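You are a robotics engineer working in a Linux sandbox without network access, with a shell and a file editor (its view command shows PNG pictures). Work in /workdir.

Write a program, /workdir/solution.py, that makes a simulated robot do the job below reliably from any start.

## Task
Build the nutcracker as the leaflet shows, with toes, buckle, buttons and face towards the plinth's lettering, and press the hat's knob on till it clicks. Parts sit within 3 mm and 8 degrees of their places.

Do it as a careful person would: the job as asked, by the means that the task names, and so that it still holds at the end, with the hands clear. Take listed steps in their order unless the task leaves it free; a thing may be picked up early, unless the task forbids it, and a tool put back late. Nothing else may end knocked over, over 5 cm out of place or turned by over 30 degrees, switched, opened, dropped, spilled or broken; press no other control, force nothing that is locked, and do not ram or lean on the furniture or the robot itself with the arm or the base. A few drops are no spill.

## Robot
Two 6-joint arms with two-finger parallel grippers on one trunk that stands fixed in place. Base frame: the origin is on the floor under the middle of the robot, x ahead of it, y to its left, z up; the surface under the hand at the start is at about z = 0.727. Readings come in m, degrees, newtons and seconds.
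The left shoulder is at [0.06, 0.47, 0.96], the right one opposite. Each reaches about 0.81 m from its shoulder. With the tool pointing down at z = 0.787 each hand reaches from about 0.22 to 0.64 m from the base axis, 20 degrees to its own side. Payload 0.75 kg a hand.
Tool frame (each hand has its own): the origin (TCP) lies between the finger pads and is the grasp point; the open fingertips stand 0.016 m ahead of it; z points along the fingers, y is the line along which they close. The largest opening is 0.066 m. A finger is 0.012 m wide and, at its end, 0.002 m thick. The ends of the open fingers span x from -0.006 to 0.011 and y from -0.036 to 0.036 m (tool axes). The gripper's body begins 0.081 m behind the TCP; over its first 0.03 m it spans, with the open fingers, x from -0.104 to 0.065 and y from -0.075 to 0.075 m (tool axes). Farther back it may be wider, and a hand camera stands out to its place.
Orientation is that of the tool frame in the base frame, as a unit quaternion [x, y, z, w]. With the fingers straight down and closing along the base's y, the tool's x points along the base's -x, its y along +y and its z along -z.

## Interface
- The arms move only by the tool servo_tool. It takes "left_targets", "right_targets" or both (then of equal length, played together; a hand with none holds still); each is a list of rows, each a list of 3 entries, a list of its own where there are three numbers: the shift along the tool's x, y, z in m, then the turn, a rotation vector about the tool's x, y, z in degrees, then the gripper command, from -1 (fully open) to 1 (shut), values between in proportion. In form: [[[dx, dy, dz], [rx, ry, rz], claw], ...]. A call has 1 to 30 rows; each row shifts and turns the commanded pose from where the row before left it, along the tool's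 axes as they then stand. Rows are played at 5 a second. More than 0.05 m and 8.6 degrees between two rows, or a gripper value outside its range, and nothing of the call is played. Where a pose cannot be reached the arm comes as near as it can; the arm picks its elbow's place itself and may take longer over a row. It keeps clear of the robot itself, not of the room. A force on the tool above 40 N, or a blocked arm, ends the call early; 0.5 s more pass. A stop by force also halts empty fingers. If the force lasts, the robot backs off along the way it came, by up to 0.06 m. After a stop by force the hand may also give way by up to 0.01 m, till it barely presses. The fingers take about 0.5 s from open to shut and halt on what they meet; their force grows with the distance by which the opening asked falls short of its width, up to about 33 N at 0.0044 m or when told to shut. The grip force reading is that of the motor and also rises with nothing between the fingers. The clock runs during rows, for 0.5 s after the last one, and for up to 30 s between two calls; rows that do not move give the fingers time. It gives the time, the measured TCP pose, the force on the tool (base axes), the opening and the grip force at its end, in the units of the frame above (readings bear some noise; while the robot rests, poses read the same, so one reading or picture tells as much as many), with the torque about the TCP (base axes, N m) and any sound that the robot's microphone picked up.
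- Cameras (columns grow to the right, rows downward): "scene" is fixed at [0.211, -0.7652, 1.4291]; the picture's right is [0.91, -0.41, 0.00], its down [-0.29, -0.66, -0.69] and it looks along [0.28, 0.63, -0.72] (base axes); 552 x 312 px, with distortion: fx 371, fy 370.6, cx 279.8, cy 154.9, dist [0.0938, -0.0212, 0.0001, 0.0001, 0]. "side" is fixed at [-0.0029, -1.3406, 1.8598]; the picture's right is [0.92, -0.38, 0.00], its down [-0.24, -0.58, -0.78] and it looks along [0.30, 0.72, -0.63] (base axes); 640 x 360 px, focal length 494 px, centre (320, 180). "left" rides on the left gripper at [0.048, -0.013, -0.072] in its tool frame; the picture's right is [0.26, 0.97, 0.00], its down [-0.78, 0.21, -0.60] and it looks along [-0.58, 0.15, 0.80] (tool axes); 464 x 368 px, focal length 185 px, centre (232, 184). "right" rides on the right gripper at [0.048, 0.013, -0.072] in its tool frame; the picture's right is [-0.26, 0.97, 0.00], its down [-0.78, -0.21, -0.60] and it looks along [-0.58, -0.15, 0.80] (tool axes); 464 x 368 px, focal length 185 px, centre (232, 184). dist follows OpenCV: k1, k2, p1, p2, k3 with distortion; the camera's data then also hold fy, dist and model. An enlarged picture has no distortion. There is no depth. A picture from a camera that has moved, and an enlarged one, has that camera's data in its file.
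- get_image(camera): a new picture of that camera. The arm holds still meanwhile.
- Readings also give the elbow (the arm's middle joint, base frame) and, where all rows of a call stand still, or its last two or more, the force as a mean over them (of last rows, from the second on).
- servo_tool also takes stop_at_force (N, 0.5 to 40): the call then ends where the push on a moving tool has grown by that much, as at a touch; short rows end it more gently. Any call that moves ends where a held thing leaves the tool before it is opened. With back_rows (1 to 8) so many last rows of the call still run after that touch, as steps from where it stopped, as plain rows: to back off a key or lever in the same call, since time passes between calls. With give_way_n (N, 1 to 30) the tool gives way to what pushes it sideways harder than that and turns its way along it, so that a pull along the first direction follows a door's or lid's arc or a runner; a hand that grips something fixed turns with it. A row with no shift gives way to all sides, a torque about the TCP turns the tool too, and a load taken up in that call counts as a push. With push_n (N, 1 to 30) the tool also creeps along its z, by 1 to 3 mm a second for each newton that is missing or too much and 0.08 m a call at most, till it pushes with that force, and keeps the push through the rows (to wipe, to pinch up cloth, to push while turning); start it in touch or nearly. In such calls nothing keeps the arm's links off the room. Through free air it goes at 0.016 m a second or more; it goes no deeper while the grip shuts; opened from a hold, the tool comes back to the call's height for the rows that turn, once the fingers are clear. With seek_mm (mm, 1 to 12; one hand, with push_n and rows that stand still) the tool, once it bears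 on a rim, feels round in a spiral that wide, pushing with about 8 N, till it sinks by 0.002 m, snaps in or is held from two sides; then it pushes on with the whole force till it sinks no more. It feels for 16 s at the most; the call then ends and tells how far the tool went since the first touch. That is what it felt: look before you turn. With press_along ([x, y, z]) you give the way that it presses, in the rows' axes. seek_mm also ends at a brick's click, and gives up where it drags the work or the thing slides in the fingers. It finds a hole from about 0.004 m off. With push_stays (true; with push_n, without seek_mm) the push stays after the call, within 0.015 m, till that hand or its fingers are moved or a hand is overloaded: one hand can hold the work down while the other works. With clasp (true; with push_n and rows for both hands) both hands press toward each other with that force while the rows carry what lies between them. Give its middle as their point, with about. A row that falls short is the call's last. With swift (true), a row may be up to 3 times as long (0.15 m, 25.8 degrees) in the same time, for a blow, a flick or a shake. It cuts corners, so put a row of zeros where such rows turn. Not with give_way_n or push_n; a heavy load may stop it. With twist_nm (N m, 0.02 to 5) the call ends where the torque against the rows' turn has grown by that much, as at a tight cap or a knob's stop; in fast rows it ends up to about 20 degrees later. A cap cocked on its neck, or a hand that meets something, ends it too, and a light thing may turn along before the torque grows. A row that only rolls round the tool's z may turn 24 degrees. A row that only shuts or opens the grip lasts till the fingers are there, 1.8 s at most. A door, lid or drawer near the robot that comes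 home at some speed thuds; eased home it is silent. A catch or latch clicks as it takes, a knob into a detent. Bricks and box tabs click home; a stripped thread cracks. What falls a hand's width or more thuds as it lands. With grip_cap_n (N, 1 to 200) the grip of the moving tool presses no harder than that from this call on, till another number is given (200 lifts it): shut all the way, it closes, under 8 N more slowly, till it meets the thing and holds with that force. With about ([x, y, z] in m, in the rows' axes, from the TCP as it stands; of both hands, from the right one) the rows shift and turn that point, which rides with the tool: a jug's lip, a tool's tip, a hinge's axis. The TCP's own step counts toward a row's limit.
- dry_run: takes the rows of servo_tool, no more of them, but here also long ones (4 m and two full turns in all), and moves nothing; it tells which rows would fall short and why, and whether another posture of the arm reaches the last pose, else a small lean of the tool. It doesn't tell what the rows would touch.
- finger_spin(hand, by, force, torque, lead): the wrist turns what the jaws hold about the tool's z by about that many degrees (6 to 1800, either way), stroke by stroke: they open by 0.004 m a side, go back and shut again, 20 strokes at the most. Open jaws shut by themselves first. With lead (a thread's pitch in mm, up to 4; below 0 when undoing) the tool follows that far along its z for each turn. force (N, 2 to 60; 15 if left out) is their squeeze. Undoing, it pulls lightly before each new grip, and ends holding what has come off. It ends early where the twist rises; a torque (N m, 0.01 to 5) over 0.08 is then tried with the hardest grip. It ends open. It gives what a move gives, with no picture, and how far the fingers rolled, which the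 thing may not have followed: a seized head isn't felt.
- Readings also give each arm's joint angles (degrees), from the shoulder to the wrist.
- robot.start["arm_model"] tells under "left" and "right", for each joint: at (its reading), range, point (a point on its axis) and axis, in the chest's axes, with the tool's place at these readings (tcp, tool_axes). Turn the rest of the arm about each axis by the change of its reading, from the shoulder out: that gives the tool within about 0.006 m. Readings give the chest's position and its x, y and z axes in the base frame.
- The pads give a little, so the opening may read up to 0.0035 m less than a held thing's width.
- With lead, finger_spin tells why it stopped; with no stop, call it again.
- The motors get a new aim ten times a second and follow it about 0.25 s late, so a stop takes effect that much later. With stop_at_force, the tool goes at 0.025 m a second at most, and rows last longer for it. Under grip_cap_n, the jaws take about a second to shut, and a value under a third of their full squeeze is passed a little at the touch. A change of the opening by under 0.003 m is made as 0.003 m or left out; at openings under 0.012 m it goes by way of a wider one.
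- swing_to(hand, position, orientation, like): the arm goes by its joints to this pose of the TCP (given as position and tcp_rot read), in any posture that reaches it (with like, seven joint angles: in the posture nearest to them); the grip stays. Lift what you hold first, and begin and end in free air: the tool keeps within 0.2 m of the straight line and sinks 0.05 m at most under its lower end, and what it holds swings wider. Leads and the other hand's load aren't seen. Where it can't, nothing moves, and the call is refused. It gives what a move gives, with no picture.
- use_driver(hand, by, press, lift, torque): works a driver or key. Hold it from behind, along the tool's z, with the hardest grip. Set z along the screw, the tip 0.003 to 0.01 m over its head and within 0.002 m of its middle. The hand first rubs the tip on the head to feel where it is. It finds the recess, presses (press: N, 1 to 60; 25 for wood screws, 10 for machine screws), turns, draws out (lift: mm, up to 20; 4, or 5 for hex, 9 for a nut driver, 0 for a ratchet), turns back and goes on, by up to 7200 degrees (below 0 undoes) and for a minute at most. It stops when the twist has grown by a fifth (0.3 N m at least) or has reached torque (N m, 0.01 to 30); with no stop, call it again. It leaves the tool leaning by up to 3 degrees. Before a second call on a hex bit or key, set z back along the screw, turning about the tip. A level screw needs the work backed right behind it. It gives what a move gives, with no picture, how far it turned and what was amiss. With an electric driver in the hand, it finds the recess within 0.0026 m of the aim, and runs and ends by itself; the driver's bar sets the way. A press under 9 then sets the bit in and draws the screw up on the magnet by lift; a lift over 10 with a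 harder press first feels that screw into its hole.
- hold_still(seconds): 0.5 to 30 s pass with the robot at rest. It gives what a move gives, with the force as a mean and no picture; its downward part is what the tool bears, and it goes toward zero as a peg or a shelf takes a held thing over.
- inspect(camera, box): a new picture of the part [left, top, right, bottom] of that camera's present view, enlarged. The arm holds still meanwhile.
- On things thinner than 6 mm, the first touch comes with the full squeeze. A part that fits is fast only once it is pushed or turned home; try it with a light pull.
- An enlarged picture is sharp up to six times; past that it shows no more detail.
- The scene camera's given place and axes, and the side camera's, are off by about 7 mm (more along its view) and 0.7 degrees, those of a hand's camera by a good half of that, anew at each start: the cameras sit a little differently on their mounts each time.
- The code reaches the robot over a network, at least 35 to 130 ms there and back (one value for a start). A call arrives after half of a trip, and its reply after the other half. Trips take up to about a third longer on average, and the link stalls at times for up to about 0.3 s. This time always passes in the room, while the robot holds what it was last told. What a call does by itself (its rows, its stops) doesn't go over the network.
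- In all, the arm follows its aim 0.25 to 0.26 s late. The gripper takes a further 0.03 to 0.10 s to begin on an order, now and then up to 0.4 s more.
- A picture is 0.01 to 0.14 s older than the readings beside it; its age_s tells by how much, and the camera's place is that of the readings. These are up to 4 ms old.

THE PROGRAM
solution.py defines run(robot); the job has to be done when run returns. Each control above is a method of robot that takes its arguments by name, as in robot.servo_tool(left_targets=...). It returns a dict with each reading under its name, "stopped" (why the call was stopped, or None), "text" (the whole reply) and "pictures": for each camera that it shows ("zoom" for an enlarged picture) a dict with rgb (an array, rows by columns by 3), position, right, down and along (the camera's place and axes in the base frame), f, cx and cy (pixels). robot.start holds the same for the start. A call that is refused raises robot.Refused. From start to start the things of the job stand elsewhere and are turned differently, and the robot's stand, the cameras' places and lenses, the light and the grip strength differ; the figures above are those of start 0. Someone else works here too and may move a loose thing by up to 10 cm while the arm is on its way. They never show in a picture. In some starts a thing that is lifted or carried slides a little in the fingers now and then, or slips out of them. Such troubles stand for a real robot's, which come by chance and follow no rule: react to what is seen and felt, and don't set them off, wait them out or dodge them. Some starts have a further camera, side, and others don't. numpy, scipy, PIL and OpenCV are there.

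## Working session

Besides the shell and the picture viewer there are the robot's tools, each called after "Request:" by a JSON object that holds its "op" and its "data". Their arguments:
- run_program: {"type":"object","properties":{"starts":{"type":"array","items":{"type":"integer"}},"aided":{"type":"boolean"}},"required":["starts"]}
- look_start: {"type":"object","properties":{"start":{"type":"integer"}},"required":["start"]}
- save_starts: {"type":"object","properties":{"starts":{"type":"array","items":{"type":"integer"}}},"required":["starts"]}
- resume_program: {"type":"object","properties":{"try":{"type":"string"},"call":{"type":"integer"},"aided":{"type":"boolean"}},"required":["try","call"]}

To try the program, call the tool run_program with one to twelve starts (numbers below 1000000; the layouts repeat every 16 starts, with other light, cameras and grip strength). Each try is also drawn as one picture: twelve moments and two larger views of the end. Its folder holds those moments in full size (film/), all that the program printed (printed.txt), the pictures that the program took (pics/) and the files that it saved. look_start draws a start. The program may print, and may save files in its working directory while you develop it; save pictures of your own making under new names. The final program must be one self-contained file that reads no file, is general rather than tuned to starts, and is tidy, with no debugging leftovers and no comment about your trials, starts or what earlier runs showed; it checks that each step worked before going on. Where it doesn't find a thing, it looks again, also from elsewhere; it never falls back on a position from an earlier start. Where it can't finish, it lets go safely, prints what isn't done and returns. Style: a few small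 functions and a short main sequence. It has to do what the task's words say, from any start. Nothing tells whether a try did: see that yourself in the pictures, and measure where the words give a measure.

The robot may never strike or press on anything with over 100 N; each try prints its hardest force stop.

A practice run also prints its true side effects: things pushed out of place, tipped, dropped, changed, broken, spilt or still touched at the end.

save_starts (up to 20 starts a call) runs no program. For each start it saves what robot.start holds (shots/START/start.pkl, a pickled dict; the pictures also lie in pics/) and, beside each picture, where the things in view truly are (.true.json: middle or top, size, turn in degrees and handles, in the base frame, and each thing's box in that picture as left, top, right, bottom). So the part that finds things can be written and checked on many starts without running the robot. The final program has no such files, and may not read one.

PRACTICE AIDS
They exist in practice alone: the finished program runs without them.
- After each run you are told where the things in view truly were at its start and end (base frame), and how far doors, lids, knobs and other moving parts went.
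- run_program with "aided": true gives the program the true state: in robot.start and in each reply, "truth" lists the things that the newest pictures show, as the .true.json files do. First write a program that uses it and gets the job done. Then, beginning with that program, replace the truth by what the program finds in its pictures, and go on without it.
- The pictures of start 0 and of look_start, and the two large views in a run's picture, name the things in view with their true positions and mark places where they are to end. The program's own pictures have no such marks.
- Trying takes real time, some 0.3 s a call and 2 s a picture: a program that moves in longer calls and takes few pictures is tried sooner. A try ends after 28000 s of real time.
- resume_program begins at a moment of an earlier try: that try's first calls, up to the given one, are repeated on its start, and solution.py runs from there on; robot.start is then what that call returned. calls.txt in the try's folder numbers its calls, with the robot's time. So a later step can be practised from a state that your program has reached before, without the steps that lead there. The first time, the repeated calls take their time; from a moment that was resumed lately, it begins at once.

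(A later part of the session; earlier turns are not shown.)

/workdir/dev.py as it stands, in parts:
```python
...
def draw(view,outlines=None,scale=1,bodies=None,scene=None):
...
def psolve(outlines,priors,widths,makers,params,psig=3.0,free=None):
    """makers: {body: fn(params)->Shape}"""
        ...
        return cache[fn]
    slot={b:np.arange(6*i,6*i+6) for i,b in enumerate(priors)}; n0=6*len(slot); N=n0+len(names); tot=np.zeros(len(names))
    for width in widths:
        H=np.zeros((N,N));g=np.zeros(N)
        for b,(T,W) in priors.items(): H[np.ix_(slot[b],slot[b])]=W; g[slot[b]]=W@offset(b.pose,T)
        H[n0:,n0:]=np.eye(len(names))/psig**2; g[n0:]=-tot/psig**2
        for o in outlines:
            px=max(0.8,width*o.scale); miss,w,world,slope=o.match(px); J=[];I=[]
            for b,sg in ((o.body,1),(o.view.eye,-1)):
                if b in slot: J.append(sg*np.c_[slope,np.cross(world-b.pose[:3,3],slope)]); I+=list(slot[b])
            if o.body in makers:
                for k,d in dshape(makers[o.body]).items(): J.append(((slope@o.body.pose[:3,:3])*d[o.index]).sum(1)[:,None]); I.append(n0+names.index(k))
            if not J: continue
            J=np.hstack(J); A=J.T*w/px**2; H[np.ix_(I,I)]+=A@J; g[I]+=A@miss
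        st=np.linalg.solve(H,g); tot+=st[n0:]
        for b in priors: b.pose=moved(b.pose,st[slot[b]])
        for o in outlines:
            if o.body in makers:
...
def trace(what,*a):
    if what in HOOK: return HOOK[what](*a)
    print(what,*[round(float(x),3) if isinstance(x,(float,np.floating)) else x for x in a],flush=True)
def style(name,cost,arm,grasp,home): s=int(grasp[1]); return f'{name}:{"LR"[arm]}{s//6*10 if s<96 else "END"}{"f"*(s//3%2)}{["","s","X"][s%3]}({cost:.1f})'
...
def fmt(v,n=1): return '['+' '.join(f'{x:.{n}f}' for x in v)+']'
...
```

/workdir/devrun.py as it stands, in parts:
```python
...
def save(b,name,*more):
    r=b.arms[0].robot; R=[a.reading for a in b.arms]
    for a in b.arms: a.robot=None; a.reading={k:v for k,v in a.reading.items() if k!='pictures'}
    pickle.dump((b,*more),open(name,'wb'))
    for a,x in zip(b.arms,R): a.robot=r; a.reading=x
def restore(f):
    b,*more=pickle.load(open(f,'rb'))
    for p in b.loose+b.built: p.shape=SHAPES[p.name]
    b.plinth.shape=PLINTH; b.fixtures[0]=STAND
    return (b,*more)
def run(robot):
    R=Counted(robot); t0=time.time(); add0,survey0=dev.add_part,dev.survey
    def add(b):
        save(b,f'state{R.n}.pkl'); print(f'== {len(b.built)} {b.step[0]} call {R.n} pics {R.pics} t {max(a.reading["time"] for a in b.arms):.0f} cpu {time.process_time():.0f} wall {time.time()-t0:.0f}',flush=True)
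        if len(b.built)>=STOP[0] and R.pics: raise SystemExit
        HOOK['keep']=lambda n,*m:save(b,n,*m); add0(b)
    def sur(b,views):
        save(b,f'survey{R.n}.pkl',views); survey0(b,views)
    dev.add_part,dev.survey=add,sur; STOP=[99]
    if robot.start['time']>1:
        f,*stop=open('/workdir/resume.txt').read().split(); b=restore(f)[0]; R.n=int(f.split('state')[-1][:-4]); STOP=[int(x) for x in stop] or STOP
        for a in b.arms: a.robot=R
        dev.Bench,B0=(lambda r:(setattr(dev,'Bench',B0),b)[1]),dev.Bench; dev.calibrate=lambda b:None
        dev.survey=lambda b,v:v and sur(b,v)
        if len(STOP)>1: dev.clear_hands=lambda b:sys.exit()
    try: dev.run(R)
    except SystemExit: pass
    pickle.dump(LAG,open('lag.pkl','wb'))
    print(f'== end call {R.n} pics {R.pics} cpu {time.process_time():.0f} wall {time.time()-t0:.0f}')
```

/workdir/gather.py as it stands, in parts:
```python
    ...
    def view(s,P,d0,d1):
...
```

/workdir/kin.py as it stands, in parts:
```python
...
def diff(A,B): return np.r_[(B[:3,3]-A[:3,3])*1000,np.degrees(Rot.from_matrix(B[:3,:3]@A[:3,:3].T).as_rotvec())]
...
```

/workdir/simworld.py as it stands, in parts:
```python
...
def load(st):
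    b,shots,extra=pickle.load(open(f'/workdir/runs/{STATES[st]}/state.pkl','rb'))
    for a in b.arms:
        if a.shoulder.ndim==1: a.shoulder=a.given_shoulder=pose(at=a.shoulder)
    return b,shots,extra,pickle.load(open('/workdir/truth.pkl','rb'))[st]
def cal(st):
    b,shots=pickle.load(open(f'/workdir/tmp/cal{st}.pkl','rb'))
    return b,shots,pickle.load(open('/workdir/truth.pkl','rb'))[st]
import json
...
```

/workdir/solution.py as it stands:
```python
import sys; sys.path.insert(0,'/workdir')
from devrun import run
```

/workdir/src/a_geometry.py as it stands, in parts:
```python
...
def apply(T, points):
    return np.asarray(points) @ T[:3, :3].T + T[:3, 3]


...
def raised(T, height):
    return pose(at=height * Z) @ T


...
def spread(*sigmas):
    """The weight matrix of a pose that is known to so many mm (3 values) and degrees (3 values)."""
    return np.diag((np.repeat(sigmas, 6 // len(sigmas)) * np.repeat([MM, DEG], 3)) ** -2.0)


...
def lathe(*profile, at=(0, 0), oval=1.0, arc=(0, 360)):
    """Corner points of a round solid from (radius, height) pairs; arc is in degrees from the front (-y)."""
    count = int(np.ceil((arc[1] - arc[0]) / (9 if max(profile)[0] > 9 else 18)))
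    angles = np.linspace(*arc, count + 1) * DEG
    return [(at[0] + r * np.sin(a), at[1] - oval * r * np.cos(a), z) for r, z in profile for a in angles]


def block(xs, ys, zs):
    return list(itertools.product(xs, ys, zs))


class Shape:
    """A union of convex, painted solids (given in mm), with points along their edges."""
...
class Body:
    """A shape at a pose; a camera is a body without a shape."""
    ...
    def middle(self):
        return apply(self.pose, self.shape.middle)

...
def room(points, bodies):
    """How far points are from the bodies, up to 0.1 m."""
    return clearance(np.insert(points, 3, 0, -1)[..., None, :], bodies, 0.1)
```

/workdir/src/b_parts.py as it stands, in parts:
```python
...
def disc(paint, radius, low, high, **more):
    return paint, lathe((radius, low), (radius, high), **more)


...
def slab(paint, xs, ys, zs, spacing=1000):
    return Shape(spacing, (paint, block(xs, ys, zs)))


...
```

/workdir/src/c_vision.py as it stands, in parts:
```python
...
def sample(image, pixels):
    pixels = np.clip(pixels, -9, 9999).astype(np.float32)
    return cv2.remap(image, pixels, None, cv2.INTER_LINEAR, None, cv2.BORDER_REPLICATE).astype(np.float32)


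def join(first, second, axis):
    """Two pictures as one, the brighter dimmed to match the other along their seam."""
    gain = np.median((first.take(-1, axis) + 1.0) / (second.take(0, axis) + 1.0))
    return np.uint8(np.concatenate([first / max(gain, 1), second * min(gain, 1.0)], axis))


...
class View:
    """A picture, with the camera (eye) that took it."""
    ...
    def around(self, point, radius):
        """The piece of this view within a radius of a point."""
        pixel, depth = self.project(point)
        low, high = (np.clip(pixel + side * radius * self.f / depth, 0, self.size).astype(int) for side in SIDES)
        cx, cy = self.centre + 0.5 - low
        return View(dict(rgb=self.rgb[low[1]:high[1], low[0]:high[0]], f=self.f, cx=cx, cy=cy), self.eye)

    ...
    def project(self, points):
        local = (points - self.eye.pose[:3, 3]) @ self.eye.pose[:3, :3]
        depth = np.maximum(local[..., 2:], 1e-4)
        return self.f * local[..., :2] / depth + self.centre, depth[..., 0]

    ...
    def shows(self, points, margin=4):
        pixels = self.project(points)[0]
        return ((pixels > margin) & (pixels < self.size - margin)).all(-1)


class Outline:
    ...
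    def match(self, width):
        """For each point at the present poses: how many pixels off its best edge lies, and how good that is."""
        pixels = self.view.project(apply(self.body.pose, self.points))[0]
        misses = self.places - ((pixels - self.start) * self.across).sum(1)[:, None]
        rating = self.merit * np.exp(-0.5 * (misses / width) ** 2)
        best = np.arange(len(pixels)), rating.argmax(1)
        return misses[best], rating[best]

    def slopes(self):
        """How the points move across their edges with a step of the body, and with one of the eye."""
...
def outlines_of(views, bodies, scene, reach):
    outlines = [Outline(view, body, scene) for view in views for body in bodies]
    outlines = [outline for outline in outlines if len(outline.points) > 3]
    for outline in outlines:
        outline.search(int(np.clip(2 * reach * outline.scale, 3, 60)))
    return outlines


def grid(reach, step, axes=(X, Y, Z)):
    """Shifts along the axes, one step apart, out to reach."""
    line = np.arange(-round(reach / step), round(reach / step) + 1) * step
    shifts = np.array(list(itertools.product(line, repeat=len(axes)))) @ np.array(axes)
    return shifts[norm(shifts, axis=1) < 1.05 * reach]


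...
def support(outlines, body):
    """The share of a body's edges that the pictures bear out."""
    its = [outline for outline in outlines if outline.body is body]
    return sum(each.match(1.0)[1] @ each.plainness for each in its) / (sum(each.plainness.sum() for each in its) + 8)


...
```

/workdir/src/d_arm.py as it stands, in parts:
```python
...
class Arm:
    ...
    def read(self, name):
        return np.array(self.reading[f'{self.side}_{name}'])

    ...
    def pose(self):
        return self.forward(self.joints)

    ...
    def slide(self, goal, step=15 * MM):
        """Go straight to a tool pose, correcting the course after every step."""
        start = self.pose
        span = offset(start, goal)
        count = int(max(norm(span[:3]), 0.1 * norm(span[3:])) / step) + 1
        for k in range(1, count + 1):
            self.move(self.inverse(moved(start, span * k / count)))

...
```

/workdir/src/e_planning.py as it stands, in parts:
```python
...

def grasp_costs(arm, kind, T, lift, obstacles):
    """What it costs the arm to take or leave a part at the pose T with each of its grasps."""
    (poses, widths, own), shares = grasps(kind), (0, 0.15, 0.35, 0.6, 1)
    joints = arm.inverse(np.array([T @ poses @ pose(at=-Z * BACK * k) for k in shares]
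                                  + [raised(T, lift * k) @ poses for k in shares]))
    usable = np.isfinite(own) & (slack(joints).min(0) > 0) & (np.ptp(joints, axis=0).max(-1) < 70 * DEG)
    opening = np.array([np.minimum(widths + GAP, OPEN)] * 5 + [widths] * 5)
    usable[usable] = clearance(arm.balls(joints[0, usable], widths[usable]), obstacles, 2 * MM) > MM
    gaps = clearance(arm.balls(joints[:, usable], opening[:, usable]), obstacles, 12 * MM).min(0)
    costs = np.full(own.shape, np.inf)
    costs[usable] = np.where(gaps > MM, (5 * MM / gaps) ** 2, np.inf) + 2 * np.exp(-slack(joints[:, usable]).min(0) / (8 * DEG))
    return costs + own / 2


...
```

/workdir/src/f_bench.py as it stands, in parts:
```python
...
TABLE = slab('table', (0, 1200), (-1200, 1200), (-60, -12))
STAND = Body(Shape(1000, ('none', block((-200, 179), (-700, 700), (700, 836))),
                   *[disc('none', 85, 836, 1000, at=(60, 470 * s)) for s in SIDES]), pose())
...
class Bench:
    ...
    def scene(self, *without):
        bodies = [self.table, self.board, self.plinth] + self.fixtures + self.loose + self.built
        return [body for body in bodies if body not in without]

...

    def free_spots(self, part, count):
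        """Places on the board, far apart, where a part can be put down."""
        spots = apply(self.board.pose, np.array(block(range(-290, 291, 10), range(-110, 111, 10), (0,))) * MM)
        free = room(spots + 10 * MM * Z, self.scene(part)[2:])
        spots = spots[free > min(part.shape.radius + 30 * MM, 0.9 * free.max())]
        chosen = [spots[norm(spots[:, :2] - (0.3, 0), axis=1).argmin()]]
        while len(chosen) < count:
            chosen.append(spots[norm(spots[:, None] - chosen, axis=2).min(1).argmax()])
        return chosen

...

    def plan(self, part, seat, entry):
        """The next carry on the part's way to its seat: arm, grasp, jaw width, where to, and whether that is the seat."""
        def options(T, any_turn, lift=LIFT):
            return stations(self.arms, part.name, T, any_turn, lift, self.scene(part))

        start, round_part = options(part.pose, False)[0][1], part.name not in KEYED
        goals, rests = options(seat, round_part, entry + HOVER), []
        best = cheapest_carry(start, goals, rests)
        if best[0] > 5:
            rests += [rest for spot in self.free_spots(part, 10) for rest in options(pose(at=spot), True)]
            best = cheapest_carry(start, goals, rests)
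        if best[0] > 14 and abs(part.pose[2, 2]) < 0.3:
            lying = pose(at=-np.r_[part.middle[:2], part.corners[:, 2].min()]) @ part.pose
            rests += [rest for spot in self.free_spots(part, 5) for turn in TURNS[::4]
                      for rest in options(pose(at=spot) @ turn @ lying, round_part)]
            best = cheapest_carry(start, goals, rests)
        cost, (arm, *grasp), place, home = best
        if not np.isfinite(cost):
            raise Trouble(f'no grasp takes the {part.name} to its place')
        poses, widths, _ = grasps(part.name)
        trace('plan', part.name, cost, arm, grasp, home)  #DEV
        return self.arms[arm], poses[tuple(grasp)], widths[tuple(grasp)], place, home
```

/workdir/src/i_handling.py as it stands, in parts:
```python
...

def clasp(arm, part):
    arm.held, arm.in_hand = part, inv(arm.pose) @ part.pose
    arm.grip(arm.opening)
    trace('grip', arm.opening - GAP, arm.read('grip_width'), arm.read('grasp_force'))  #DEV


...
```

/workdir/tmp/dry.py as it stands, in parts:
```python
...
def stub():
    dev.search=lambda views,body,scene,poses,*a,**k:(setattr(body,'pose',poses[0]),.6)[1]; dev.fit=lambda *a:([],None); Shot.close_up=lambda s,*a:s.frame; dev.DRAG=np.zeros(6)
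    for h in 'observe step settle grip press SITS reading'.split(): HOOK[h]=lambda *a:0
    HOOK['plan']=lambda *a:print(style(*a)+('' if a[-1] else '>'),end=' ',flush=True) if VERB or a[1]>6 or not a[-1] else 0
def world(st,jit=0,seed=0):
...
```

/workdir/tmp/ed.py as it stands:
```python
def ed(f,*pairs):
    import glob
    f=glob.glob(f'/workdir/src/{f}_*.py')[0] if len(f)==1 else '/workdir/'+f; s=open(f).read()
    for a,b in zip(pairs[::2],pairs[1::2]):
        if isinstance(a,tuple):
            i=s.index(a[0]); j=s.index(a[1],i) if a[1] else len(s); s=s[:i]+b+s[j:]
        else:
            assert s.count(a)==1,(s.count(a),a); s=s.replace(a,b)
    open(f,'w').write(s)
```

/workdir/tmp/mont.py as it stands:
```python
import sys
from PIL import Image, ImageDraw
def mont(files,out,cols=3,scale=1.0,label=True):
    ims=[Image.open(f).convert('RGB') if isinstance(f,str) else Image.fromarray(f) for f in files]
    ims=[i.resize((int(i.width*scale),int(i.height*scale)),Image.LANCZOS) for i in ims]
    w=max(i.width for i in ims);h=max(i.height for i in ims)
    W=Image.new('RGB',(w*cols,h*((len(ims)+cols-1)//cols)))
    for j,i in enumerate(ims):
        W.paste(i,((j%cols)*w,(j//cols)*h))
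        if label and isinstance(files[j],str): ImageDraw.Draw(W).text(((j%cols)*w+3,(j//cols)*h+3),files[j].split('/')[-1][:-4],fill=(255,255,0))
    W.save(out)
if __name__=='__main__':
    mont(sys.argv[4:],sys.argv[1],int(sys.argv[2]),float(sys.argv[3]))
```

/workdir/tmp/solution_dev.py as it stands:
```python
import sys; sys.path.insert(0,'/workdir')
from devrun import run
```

```bash
cd /workdir && cat >> dev.py <<'EOF'

def _vcopy(s): v=object.__new__(View); v.__dict__.update(s.__dict__); return v
View.__copy__=_vcopy
EOF
./py - <<'EOF'
import sys; sys.path.insert(0,'tmp')
from ed import ed
ed('e',"DEPTHS = {8: 0, 3.5: 0.6, -4: 10}  # mm that the fingertips go past a part's axis, and the cost of that\n","",
"    leans = [spin","    depths = {8 * MM: 0, 3.5 * MM: 0.6, 3 * MM - narrow / 3: 16}  # how far the fingertips pass the axis, and its cost\n    leans = [spin",
"(depth - 16) * MM)) for roll in (0, np.pi) for depth in DEPTHS]","depth - 16 * MM)) for roll in (0, np.pi) for depth in depths]","DEPTHS.values","depths.values")
ed('f',"        start, round_part = options(part.pose, False)[0][1], part.name not in KEYED\n","""        sunk = min(room(part.corners, [self.board, self.table]).min(), 0)
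        start, round_part = options(raised(part.pose, -sunk), False)[0][1], part.name not in KEYED
""","best[0] > 14","best[0] > 11")
EOF
cat > tmp/p3.py <<'EOF'
from tmp.dry import *
stub(); b,R=world(int(sys.argv[1])); n=int(sys.argv[2])
for i in range(n):
    k,base,seat,e=b.step; p=[p for p in b.loose if p.name==k][0]; b.loose.remove(p); p.pose=base.pose@seat; b.built.append(p)
k,base,seat,e=b.step; print('plinth',fmt(b.plinth.pose[:3,3],3),np.degrees(np.arctan2(b.plinth.pose[1,0],b.plinth.pose[0,0])).round())
for p in [p for p in b.loose if p.name==k]:
  print(k,fmt(p.pose[:3,3],3),np.degrees(np.arctan2(p.pose[1,0],p.pose[0,0])).round(),[(q.name,round(room(p.corners,[q]).min()*1000)) for q in b.scene(p)[2:] if room(p.corners,[q]).min()<.08])
  for what,T,lift,obs in (('start',p.pose,LIFT,b.scene(p)),('start free',p.pose,LIFT,b.scene(p)[:2]),('goal',base.pose@seat,e+HOVER,b.scene(p))):
    for a in b.arms:
        c=grasp_costs(a,k,T,lift,obs); o=np.argsort(c,None)[:3]; print(' ',what,a.side,np.isfinite(c).sum(),[(int(i//c.shape[1]),style('',c.flat[i],0,divmod(i,c.shape[1]),0)) for i in o if np.isfinite(c.flat[i])])
EOF
./py tmp/p3.py 18 5; ./py tmp/p3.py 29 4
```

```text
plinth [0.497 0.082 0.741] -2.0
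chest [0.575 -0.101 0.740] 108.0 [('plinth', 69), ('', 68), ('head', 58)]
  start left 0 []
  start right 42 [(34, ':L40(1.4)'), (34, ':L30(1.5)'), (34, ':L30f(1.6)')]
  start free left 0 []
  start free right 42 [(34, ':L40(1.4)'), (34, ':L30f(1.4)'), (34, ':L30(1.5)')]
  goal left 343 [(0, ':L20f(0.2)'), (0, ':L20(0.2)'), (0, ':L30f(0.2)')]
  goal right 71 [(1, ':L70(1.5)'), (1, ':L70f(1.5)'), (9, ':L80f(1.6)')]
plinth [0.447 0.037 0.744] -169.0
skirt [0.643 -0.009 0.743] 5.0 [('plinth', 70), ('', 51)]
  start left 0 []
  start right 2 [(4, ':L50X(11.5)'), (3, ':L50X(12.7)')]
  start free left 0 []
  start free right 4 [(2, ':L60X(10.7)'), (3, ':L50X(10.8)'), (4, ':L50X(11.0)')]
  goal left 756 [(18, ':L30f(0.3)'), (18, ':L30(0.3)'), (18, ':L20f(0.3)')]
  goal right 511 [(18, ':L40f(0.3)'), (18, ':L40(0.3)'), (18, ':L50f(0.4)')]
```

Request:
{"op": "look_start", "data": {"start": 18}}

```text
time: 0.0
left_position: [0.3164, 0.1579, 1.0459]
left_tcp_rot: [0.001, 1.0, 0.007, -0.005]
left_wrist_force: [-0.2, 1.0, -1.0]
left_torque: [-0.01, 0.01, 0.01]
left_grip_width: 0.0661
left_grasp_force: 0.1
left_joint angles: [50.6, 9.3, 0.0, 80.9, 0.0, 90.8, 50.4]
left_elbow: [0.128, 0.3871, 1.2459]
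right_position: [0.3326, -0.1164, 1.0025]
right_tcp_rot: [-0.002, 1.0, -0.007, -0.005]
right_wrist_force: [0.7, -0.3, 0.9]
right_torque: [0.03, -0.02, 0.01]
right_grip_width: 0.0661
right_grasp_force: 0.1
right_joint angles: [52.4, 18.3, 0.0, 76.3, 0.0, 86.5, 52.1]
right_elbow: [0.152, -0.351, 1.226]
chest position: [0.0, 0.0001, 0.9597]
chest axes: [[1.0, 0.0, 0.0], [0.0, 1.0, 0.0], [0.0, 0.0, 1.0]]
pictures: runs/027_start18/pics/000_scene.png, runs/027_start18/pics/000_right.png, runs/027_start18/pics/000_left.png, runs/027_start18/pics/000_side.png
```

```bash
cd /workdir && ./py - <<'EOF'
import sys; sys.path.insert(0,'tmp')
from ed import ed
ed('f',('    def free_spots','    def plan'),'''    def free_spots(self, part):
        """The freest place in each of twelve fields of the board, the handiest first."""
        middles, spots = block(range(-250, 251, 100), (-65, 65), (0,)), []
        for field in apply(self.board.pose, np.array(middles)[:, None] * MM + grid(60 * MM, 10 * MM, (X, Y))):
            free = np.minimum(room(field + 10 * MM * Z, self.scene(part)[2:]), part.shape.radius + 50 * MM)
            merit = free - 0.2 * norm(field[:, :2] - (0.35, 0), axis=1)
            spots.append((-merit.max(), *field[merit.argmax()]))
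        return np.array(sorted(spots))[:, 1:]

    def stands(self, part):
        """Poses in which a part can stand on the board."""
        return np.vstack([pose(at=spot) @ TURNS for spot in self.free_spots(part)])

''',"in self.free_spots(part, 10) for rest","in self.free_spots(part) for rest","self.free_spots(part, 5)","self.free_spots(part)[:5]")
EOF
(timeout 570 ./py tmp/dry.py 0 1 18 19 4 5 22 23 > tmp/a.txt 2>&1 & timeout 570 ./py tmp/dry.py 24 25 26 27 28 29 30 31 > tmp/b.txt 2>&1; wait); cat tmp/a.txt tmp/b.txt
```

```text
0 L0: knob:R100s(13.2)> | t1122 n638 low-1 cpu43
1 L1: chest:R30f(4.4)> knob:LENDs(16.5)> | t1162 n665 low-2 cpu38
18 L2: boot:L80f(4.6)> chest:R30(5.0)> drum:L20(4.3)> | t1104 n681 low0 cpu45
19 L3: boot:L100fs(9.7)> boot:L50s(4.6)> chest:R40(6.0)> | t1161 n693 low0 cpu45
4 L4: drum:L40f(3.7)> | t1055 n615 low-1 cpu31
5 L5: boot:L40f(3.6)> leg:L50s(5.1)> skirt:L50(8.4)> head:R100f(6.4)> head:R40f(3.0)> drum:L70s(8.0) | t1266 n757 low-1 cpu54
22 L6: boot:L110fs(10.4)> boot:L40fs(4.7)> | t1120 n656 low-5 cpu40
23 L7: boot:L30f(3.9)> drum:L20(3.5)> | t1121 n660 low1 cpu39
24 L8: TROUBLE 3 no grasp takes the leg to its place | t294 n170 low8 cpu13
25 L9: chest:R20(3.2)> knob:R90fs(11.4)> | t1124 n661 low-0 cpu44
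26 L10: chest:R0(4.2)> knob:R90fs(11.7)> drum:L20f(3.2)> | t1160 n686 low7 cpu44
27 L11: boot:L30f(3.3)> chest:R30(4.5)> | t1078 n654 low6 cpu40
28 L12: head:R30(3.2)> | t1054 n620 low4 cpu33
29 L13: skirt:R50X(23.7)> | t1049 n622 low1 cpu29
30 L14: head:L110s(11.6)> | t1069 n627 low1 cpu37
31 L15: boot:L80fs(6.5)> skirt:L60s(9.2)> chest:R20(3.7)> | t1186 n696 low3 cpu42
```

```bash
cd /workdir && ./py tmp/p3.py 24 2; ./py - <<'EOF'
from simworld import *
T=pickle.load(open('truth.pkl','rb'))
for st in (8,24): print([(t['centre'],t['size'],t['yaw'],t['tilt']) for t in T[st] if 'leg' in t['name'] or 'board' in t['name']])
b,views,tr=cal(24); p=min([p for p in b.loose if p.name=='leg'],key=lambda p:p.middle[0]); print(p.pose.round(3))
V=sorted([v for v in views if v.shows(p.middle)],key=lambda v:norm(v.eye.pose[:3,3]-p.middle))[:4]
S=Body(slab('none',(-200,176),(-700,700),(700,833),5),pose())
mont([draw(v.around(p.middle,.11),bodies=[p,S],scene=[p,S],scale=2) for v in V],'tmp/o.jpg',4,1)
EOF
grep -o "white leg middle[^;]*" runs/020_start40/*.txt | head -3
```

```text
plinth [0.340 0.188 0.737] 27.0
leg [0.326 0.300 0.737] -31.0 [('plinth', 35), ('boot', 75)]
  start left 706 [(17, ':L10f(0.2)'), (21, ':L10f(0.2)'), (24, ':L20f(0.2)')]
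  start right 0 []
  start free left 1189 [(18, ':L10f(0.2)'), (17, ':L10f(0.2)'), (19, ':L10f(0.2)')]
  start free right 0 []
  goal left 826 [(18, ':L10f(0.3)'), (18, ':L10(0.3)'), (35, ':L0(0.3)')]
  goal right 143 [(2, ':L60(0.8)'), (3, ':L50(0.9)'), (2, ':L50(0.9)')]
leg [0.187 0.408 0.736] -7.0 [('', -10)]
  start left 0 []
  start right 0 []
  start free left 659 [(15, ':L40f(0.3)'), (14, ':L40f(0.3)'), (16, ':L40f(0.3)')]
  start free right 0 []
  goal left 826 [(18, ':L10f(0.3)'), (18, ':L10(0.3)'), (35, ':L0(0.3)')]
  goal right 143 [(2, ':L60(0.8)'), (3, ':L50(0.9)'), (2, ':L50(0.9)')]
[([0.319, 0.299, 0.765], [0.023, 0.022, 0.04], -31.0, 0), ([0.208, 0.402, 0.756], [0.023, 0.022, 0.04], 82.0, 90), ([0.379, 0.202, 0.739], [0.66, 0.3, 0.012], -77.0, 0)]
[([0.322, 0.299, 0.758], [0.023, 0.022, 0.04], -31.0, 0), ([0.182, 0.404, 0.757], [0.023, 0.022, 0.04], 13.0, 8), ([0.381, 0.201, 0.732], [0.66, 0.3, 0.012], -78.0, 0)]
[[ 0.98  0.12 -0.16  0.19]
 [-0.13  0.99 -0.06  0.41]
 [ 0.15  0.08  0.99  0.74]
 [ 0.    0.    0.    1.  ]]
```

View /workdir/tmp/o.jpg

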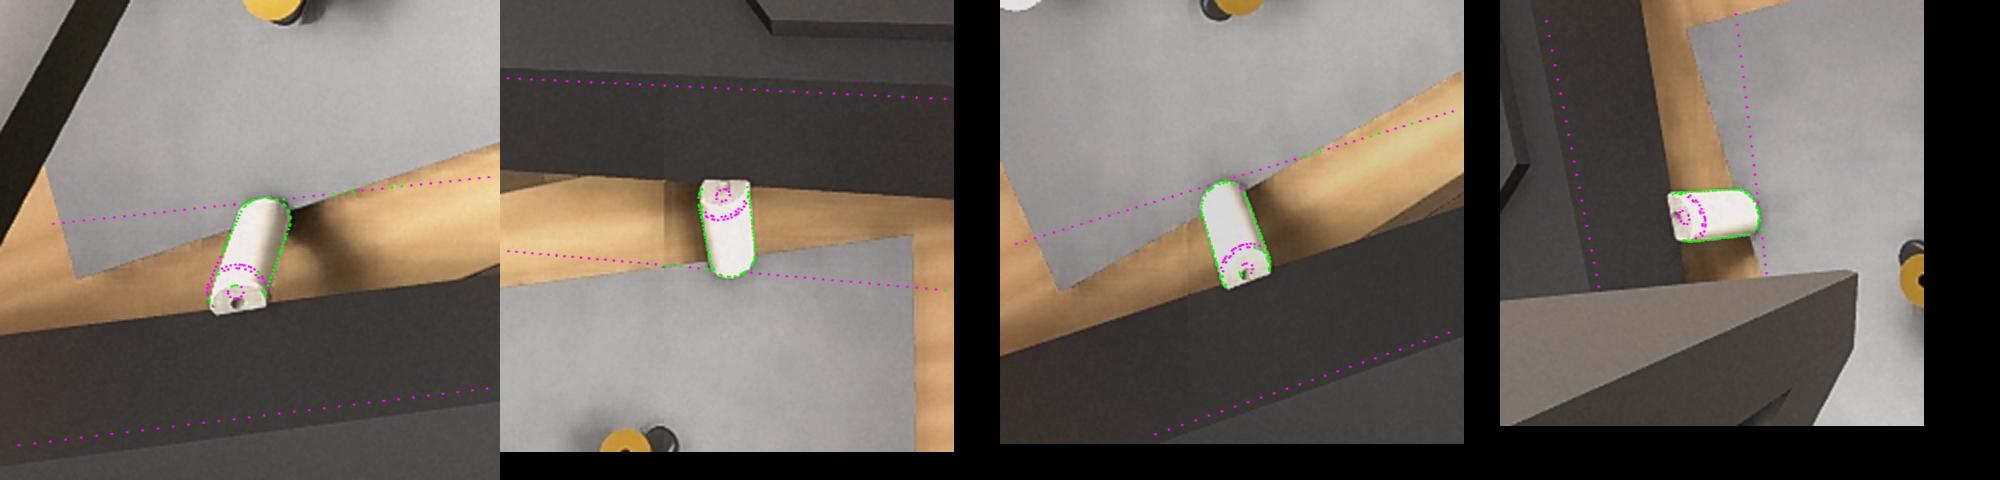

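Request:
{"op": "save_starts", "data": {"starts": [40,56,72,88,104,120,45,61,77,93]}}

```text
shots/40: start.pkl, pics/000_scene.true.json, pics/000_right.true.json, pics/000_left.true.json, pics/000_side.true.json
shots/56: start.pkl, pics/000_scene.true.json, pics/000_right.true.json, pics/000_left.true.json, pics/000_side.true.json
shots/72: start.pkl, pics/000_scene.true.json, pics/000_right.true.json, pics/000_left.true.json, pics/000_side.true.json
shots/88: start.pkl, pics/000_scene.true.json, pics/000_right.true.json, pics/000_left.true.json, pics/000_side.true.json
shots/104: start.pkl, pics/000_scene.true.json, pics/000_right.true.json, pics/000_left.true.json, pics/000_side.true.json
shots/120: start.pkl, pics/000_scene.true.json, pics/000_right.true.json, pics/000_left.true.json, pics/000_side.true.json
shots/45: start.pkl, pics/000_scene.true.json, pics/000_right.true.json, pics/000_left.true.json, pics/000_side.true.json
shots/61: start.pkl, pics/000_scene.true.json, pics/000_right.true.json, pics/000_left.true.json, pics/000_side.true.json
shots/77: start.pkl, pics/000_scene.true.json, pics/000_right.true.json, pics/000_left.true.json, pics/000_side.true.json
shots/93: start.pkl, pics/000_scene.true.json, pics/000_right.true.json, pics/000_left.true.json, pics/000_side.true.json
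```

```bash
cd /workdir && ./py - <<'EOF'
from simworld import *
for st in (40,56,72,88,104,120,45,61,77,93):
    D={}
    for f in glob.glob(f'shots/{st}/pics/*.true.json'):
        j=json.load(open(f)); j=j if isinstance(j,list) else j.get('things',j)
        for t in j:
            if ('leg' in t['name'] and t['centre'][0]<.27) or ('skirt' in t['name'] and st%16==13): D[t['name'][-5:]]=(t['centre'],t['yaw'],t['tilt'])
    print(st,D)
for st in (24,0,29,5,19):
    b,views,tr=cal(st); best=[]
    for zr in (range(760,790),range(820,845)):
        S=np.zeros((20,len(zr)))
        for v in views:
            g=cv2.GaussianBlur(np.log(v.smooth.astype(np.float32)+20),(0,0),1); G=np.sqrt((cv2.Sobel(g,-1,1,0)**2+cv2.Sobel(g,-1,0,1)**2).sum(2))
            for i,x in enumerate(range(162,182)):
                P=np.array(block((x,),range(-400,400,5),zr)).reshape(160,-1,3)*MM; S[i]+=(np.minimum(sample(G,v.project(P)[0]),1.5)*v.shows(P)).sum(0)
        i,j=np.unravel_index(S.argmax(),S.shape); best.append((162+int(i),zr[j]))
    print(st,best)
EOF
```

```text
40 {'e leg': ([0.176, 0.406, 0.754], 2.0, 4)}
56 {'e leg': ([0.178, 0.406, 0.754], 2.0, 2)}
72 {'e leg': ([0.178, 0.405, 0.755], 2.0, 3)}
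88 {'e leg': ([0.21, 0.42, 0.75], -65.0, 90)}
104 {'e leg': ([0.178, 0.405, 0.756], 2.0, 5)}
120 {'e leg': ([0.208, 0.403, 0.759], 84.0, 90)}
45 {'skirt': ([0.642, -0.004, 0.761], 5.0, 0)}
61 {'skirt': ([0.642, -0.004, 0.761], 5.0, 0)}
77 {'skirt': ([0.642, -0.005, 0.752], 5.0, 0)}
93 {'skirt': ([0.642, -0.004, 0.765], 5.0, 0)}
24 [(178, 775), (171, 830)]
0 [(172, 761), (174, 830)]
29 [(173, 765), (166, 824)]
5 [(170, 767), (164, 825)]
19 [(181, 760), (179, 823)]
```

```bash
cd /workdir && ./py - <<'EOF'
import sys; sys.path.insert(0,'tmp')
from ed import ed
ed('f',"block((-200, 179), (-700, 700), (700, 836))),","block((-200, 179), (-700, 700), (800, 836)) + block((-200, 165), (-700, 700), (772,))),")
ed('e',"def grasp_costs(",'''def drawn_out(kind, T):
    """The shift that brings a part at the pose T out from under the edge of the robot's stand."""
    return pose(at=X * max(0, 0.19 - apply(T, SHAPES[kind].corners)[:, 0].min()))


def grasp_costs(''',"[raised(T, lift * k) @ poses for k in shares]","[drawn_out(kind, T) @ raised(T, lift * k) @ poses for k in shares]")
ed('i',"    clasp(arm, part)\n    lift_clear","    clasp(arm, part)\n    arm.slide(drawn_out(part.name, part.pose) @ arm.pose, 6 * MM)\n    lift_clear")
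ed('d',"count = int(max(norm(span[:3]), 0.1 * norm(span[3:])) / step) + 1","count = int(max(norm(span[:3]), 0.1 * norm(span[3:])) / step + 0.99)")
ed('devrun.py',"        save(b,f'survey{R.n}.pkl',views); survey0","        save(b,f'survey{R.n}.pkl',views); NS.append(len(b.built))\n        if len(NS)>6 or NS[1:].count(len(b.built))>2: raise SystemExit\n        survey0","STOP=[99]","STOP=[99]; NS=[]")
EOF
cat > tmp/m1.py <<'EOF'
from devrun import *
def boot(p): return Shape(1, disc('black', p['r'], 0, 37), disc('gold', p['R'], p['g'], p['h']), disc('hole', p['ho'], -0.02, p['h']+.02),
   ('black', [q for y in (0, -p['l']) for q in lathe((p['w'], 0), (p['w'], p['t']-3), (p['w']-.3, p['t']-1.7), (p['w']-.9, p['t']-.9), (p['w']-1.8, p['t']-.3),(p['w']-3, p['t']), at=(0, y))]))
P=dict(r=11.8,R=12.5,g=36,h=41.8,ho=3.1,l=18.,w=8.6,t=12.1)
S=[restore(f'runs/026_start4/obs{n:03d}.pkl') for n in (1,4,5,6,7,10,11,12)]
for it in range(3):
    O=[];pri={};mk={}; sh=boot(P)
    for b,what,views,bodies,before in S:
        p=bodies[0]; p.shape=sh; O+=outlines_of(views[:2],[p],b.scene(),.001); pri[p]=(p.pose,spread(2,2)); pri[views[1].eye]=(views[1].eye.pose,spread(.5,.1)); mk[p]=boot
    sd=psolve(O,pri,np.geomspace(.0008,.0002,8),mk,P,free=['r','l','w','t','g','ho']); print({k:round(float(v),2) for k,v in P.items()},[round(float(support(O,p)),2) for p in mk])
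print([fmt(kin.diff(b.plinth.pose,B[0].pose)[3:]) for b,w,v,B,_ in S if w=='sight'])
T=pickle.load(open('truth.pkl','rb')); print([t['size'] for t in T[4] if 'boot' in t['name']])
mont([draw(v.around(B[0].middle,.03),bodies=B[:1],scene=b.scene(),scale=1.3) for b,w,V,B,_ in S[2:] for v in V[:2]][:10],'tmp/o.jpg',5,.9)
EOF
./py tmp/m1.py; ./py tmp/dry.py 24
```

```text
24 L8: TROUBLE 3 no grasp takes the leg to its place | t292 n165 low8 cpu12Traceback (most recent call last):
  File "/workdir/tmp/m1.py", line 10, in <module>
    sd=psolve(O,pri,np.geomspace(.0008,.0002,8),mk,P,free=['r','l','w','t','g','ho']); print({k:round(float(v),2) for k,v in P.items()},[round(float(support(O,p)),2) for p in mk])
  File "/workdir/dev.py", line 41, in psolve
    px=max(0.8,width*o.scale); miss,w,world,slope=o.match(px); J=[];I=[]
                               ^^^^^^^^^^^^^^^^^^
ValueError: not enough values to unpack (expected 4, got 2)
```

View /workdir/tmp/o.jpg

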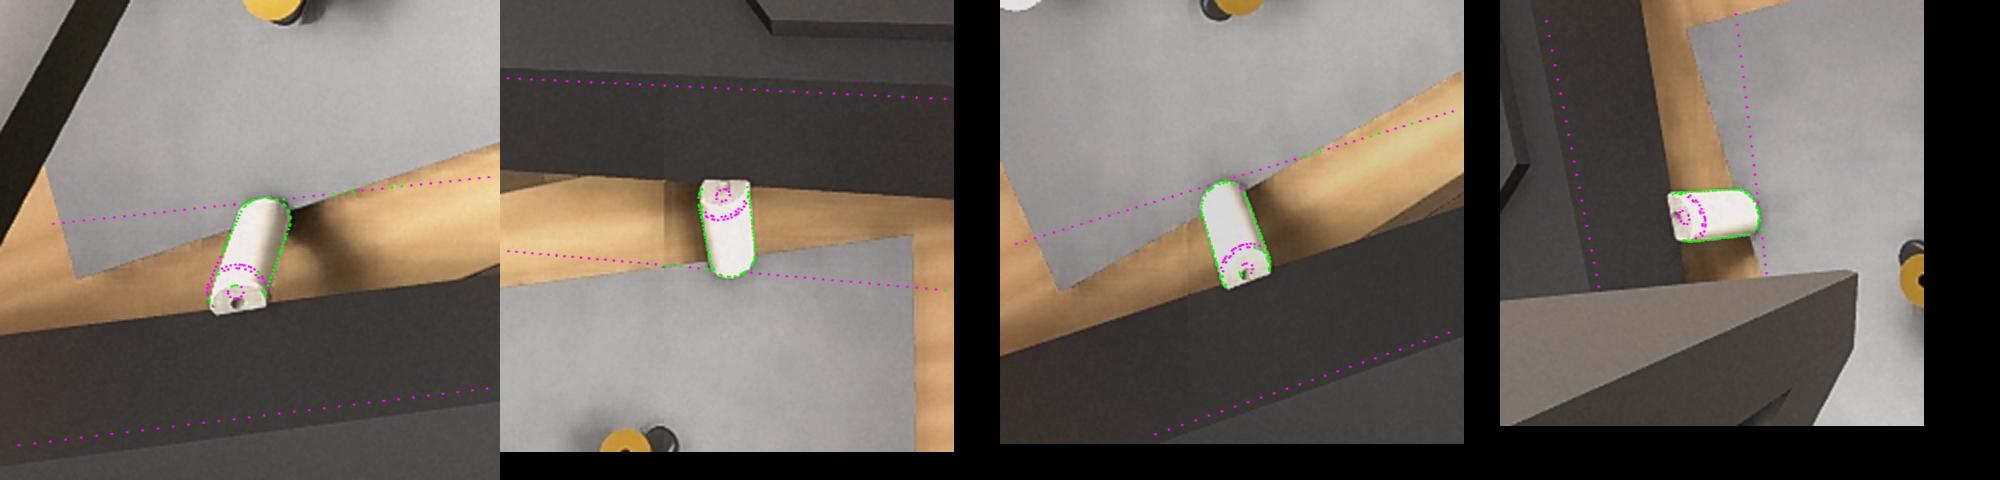

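```bash
cd /workdir && ./py - <<'EOF'
import sys; sys.path.insert(0,'tmp')
from ed import ed
ed('dev.py',"miss,w,world,slope=o.match(px); J=[];I=[]","miss,w=o.match(px); sl=o.slopes(); slope=sl[0][:,:3]; J=[];I=[]",
"for b,sg in ((o.body,1),(o.view.eye,-1)):","for b,sg in zip((o.body,o.view.eye),sl):","J.append(sg*np.c_[slope,np.cross(world-b.pose[:3,3],slope)])","J.append(sg)")
ed('simworld.py',"    return b,shots,pickle.load(open('/workdir/truth.pkl','rb'))[st]","    b.fixtures[0]=STAND\n    return b,shots,pickle.load(open('/workdir/truth.pkl','rb'))[st]")
EOF
./py tmp/m1.py; ./py tmp/dry.py -v 24
```

```text
{'r': 11.97, 'R': 12.5, 'g': 36.06, 'h': 41.8, 'ho': 3.23, 'l': 19.08, 'w': 7.98, 't': 11.99} [0.78, 0.62, 0.65, 0.48, 0.77, 0.61, 0.62, 0.59]
{'r': 12.0, 'R': 12.5, 'g': 36.07, 'h': 41.8, 'ho': 3.25, 'l': 19.08, 'w': 7.97, 't': 11.92} [0.78, 0.64, 0.64, 0.48, 0.77, 0.64, 0.66, 0.57]
{'r': 12.02, 'R': 12.5, 'g': 36.08, 'h': 41.8, 'ho': 3.25, 'l': 19.02, 'w': 8.03, 't': 11.81} [0.78, 0.64, 0.65, 0.48, 0.76, 0.65, 0.66, 0.57]
['[0.5 -2.8 -17.2]', '[0.2 0.2 3.7]', '[0.3 0.2 -1.7]', '[0.8 -0.6 -0.9]', '[0.2 0.2 -0.4]', '[0.4 -0.0 2.4]']
[[0.025, 0.039, 0.042], [0.025, 0.039, 0.042]]
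24 L8: boot:L10f(0.5) boot:L20(0.6) leg:L10f(0.5) leg:L50f(1.1) skirt:L10f(0.4) chest:L40(2.9) arm:R50s(3.3) arm:R30(4.3)> arm:L0fs(1.6) head:L20(0.6) hat:L10(0.4) knob:L100fs(15.2)> knob:R80s(5.5) drum:L50f(0.8) | t1143 n651 low2 cpu45
```

```bash
cd /workdir && ./py - <<'EOF'
import sys; sys.path.insert(0,'tmp')
from ed import ed
ed('b',"disc('black', 11.8, 0, 37), disc('gold', 12.5, 36, 41.8), disc('hole', 3.1,","disc('black', 12, 0, 37), disc('gold', 12.5, 36, 41.8), disc('hole', 3.25,","(0, -18.8)","(0, -19)","boot=(32, 11.8, 11.8)","boot=(32, 12, 12)")
EOF
cat > build.py <<'EOF'
"""build.py -> final.py (tidy concatenation of src/)"""
import glob,re
s=''.join(open(f).read() for f in sorted(glob.glob('/workdir/src/[a-y]_*.py')))
s=''.join(l for l in s.splitlines(True) if not l.rstrip().endswith('#DEV'))
assert 'trace(' not in s
open('/workdir/final.py','w').write(s); compile(s,'final','exec'); print(len(s.splitlines()),'lines; longest',max(map(len,s.splitlines())))
EOF
./py build.py
```

```text
1429 lines; longest 131
```

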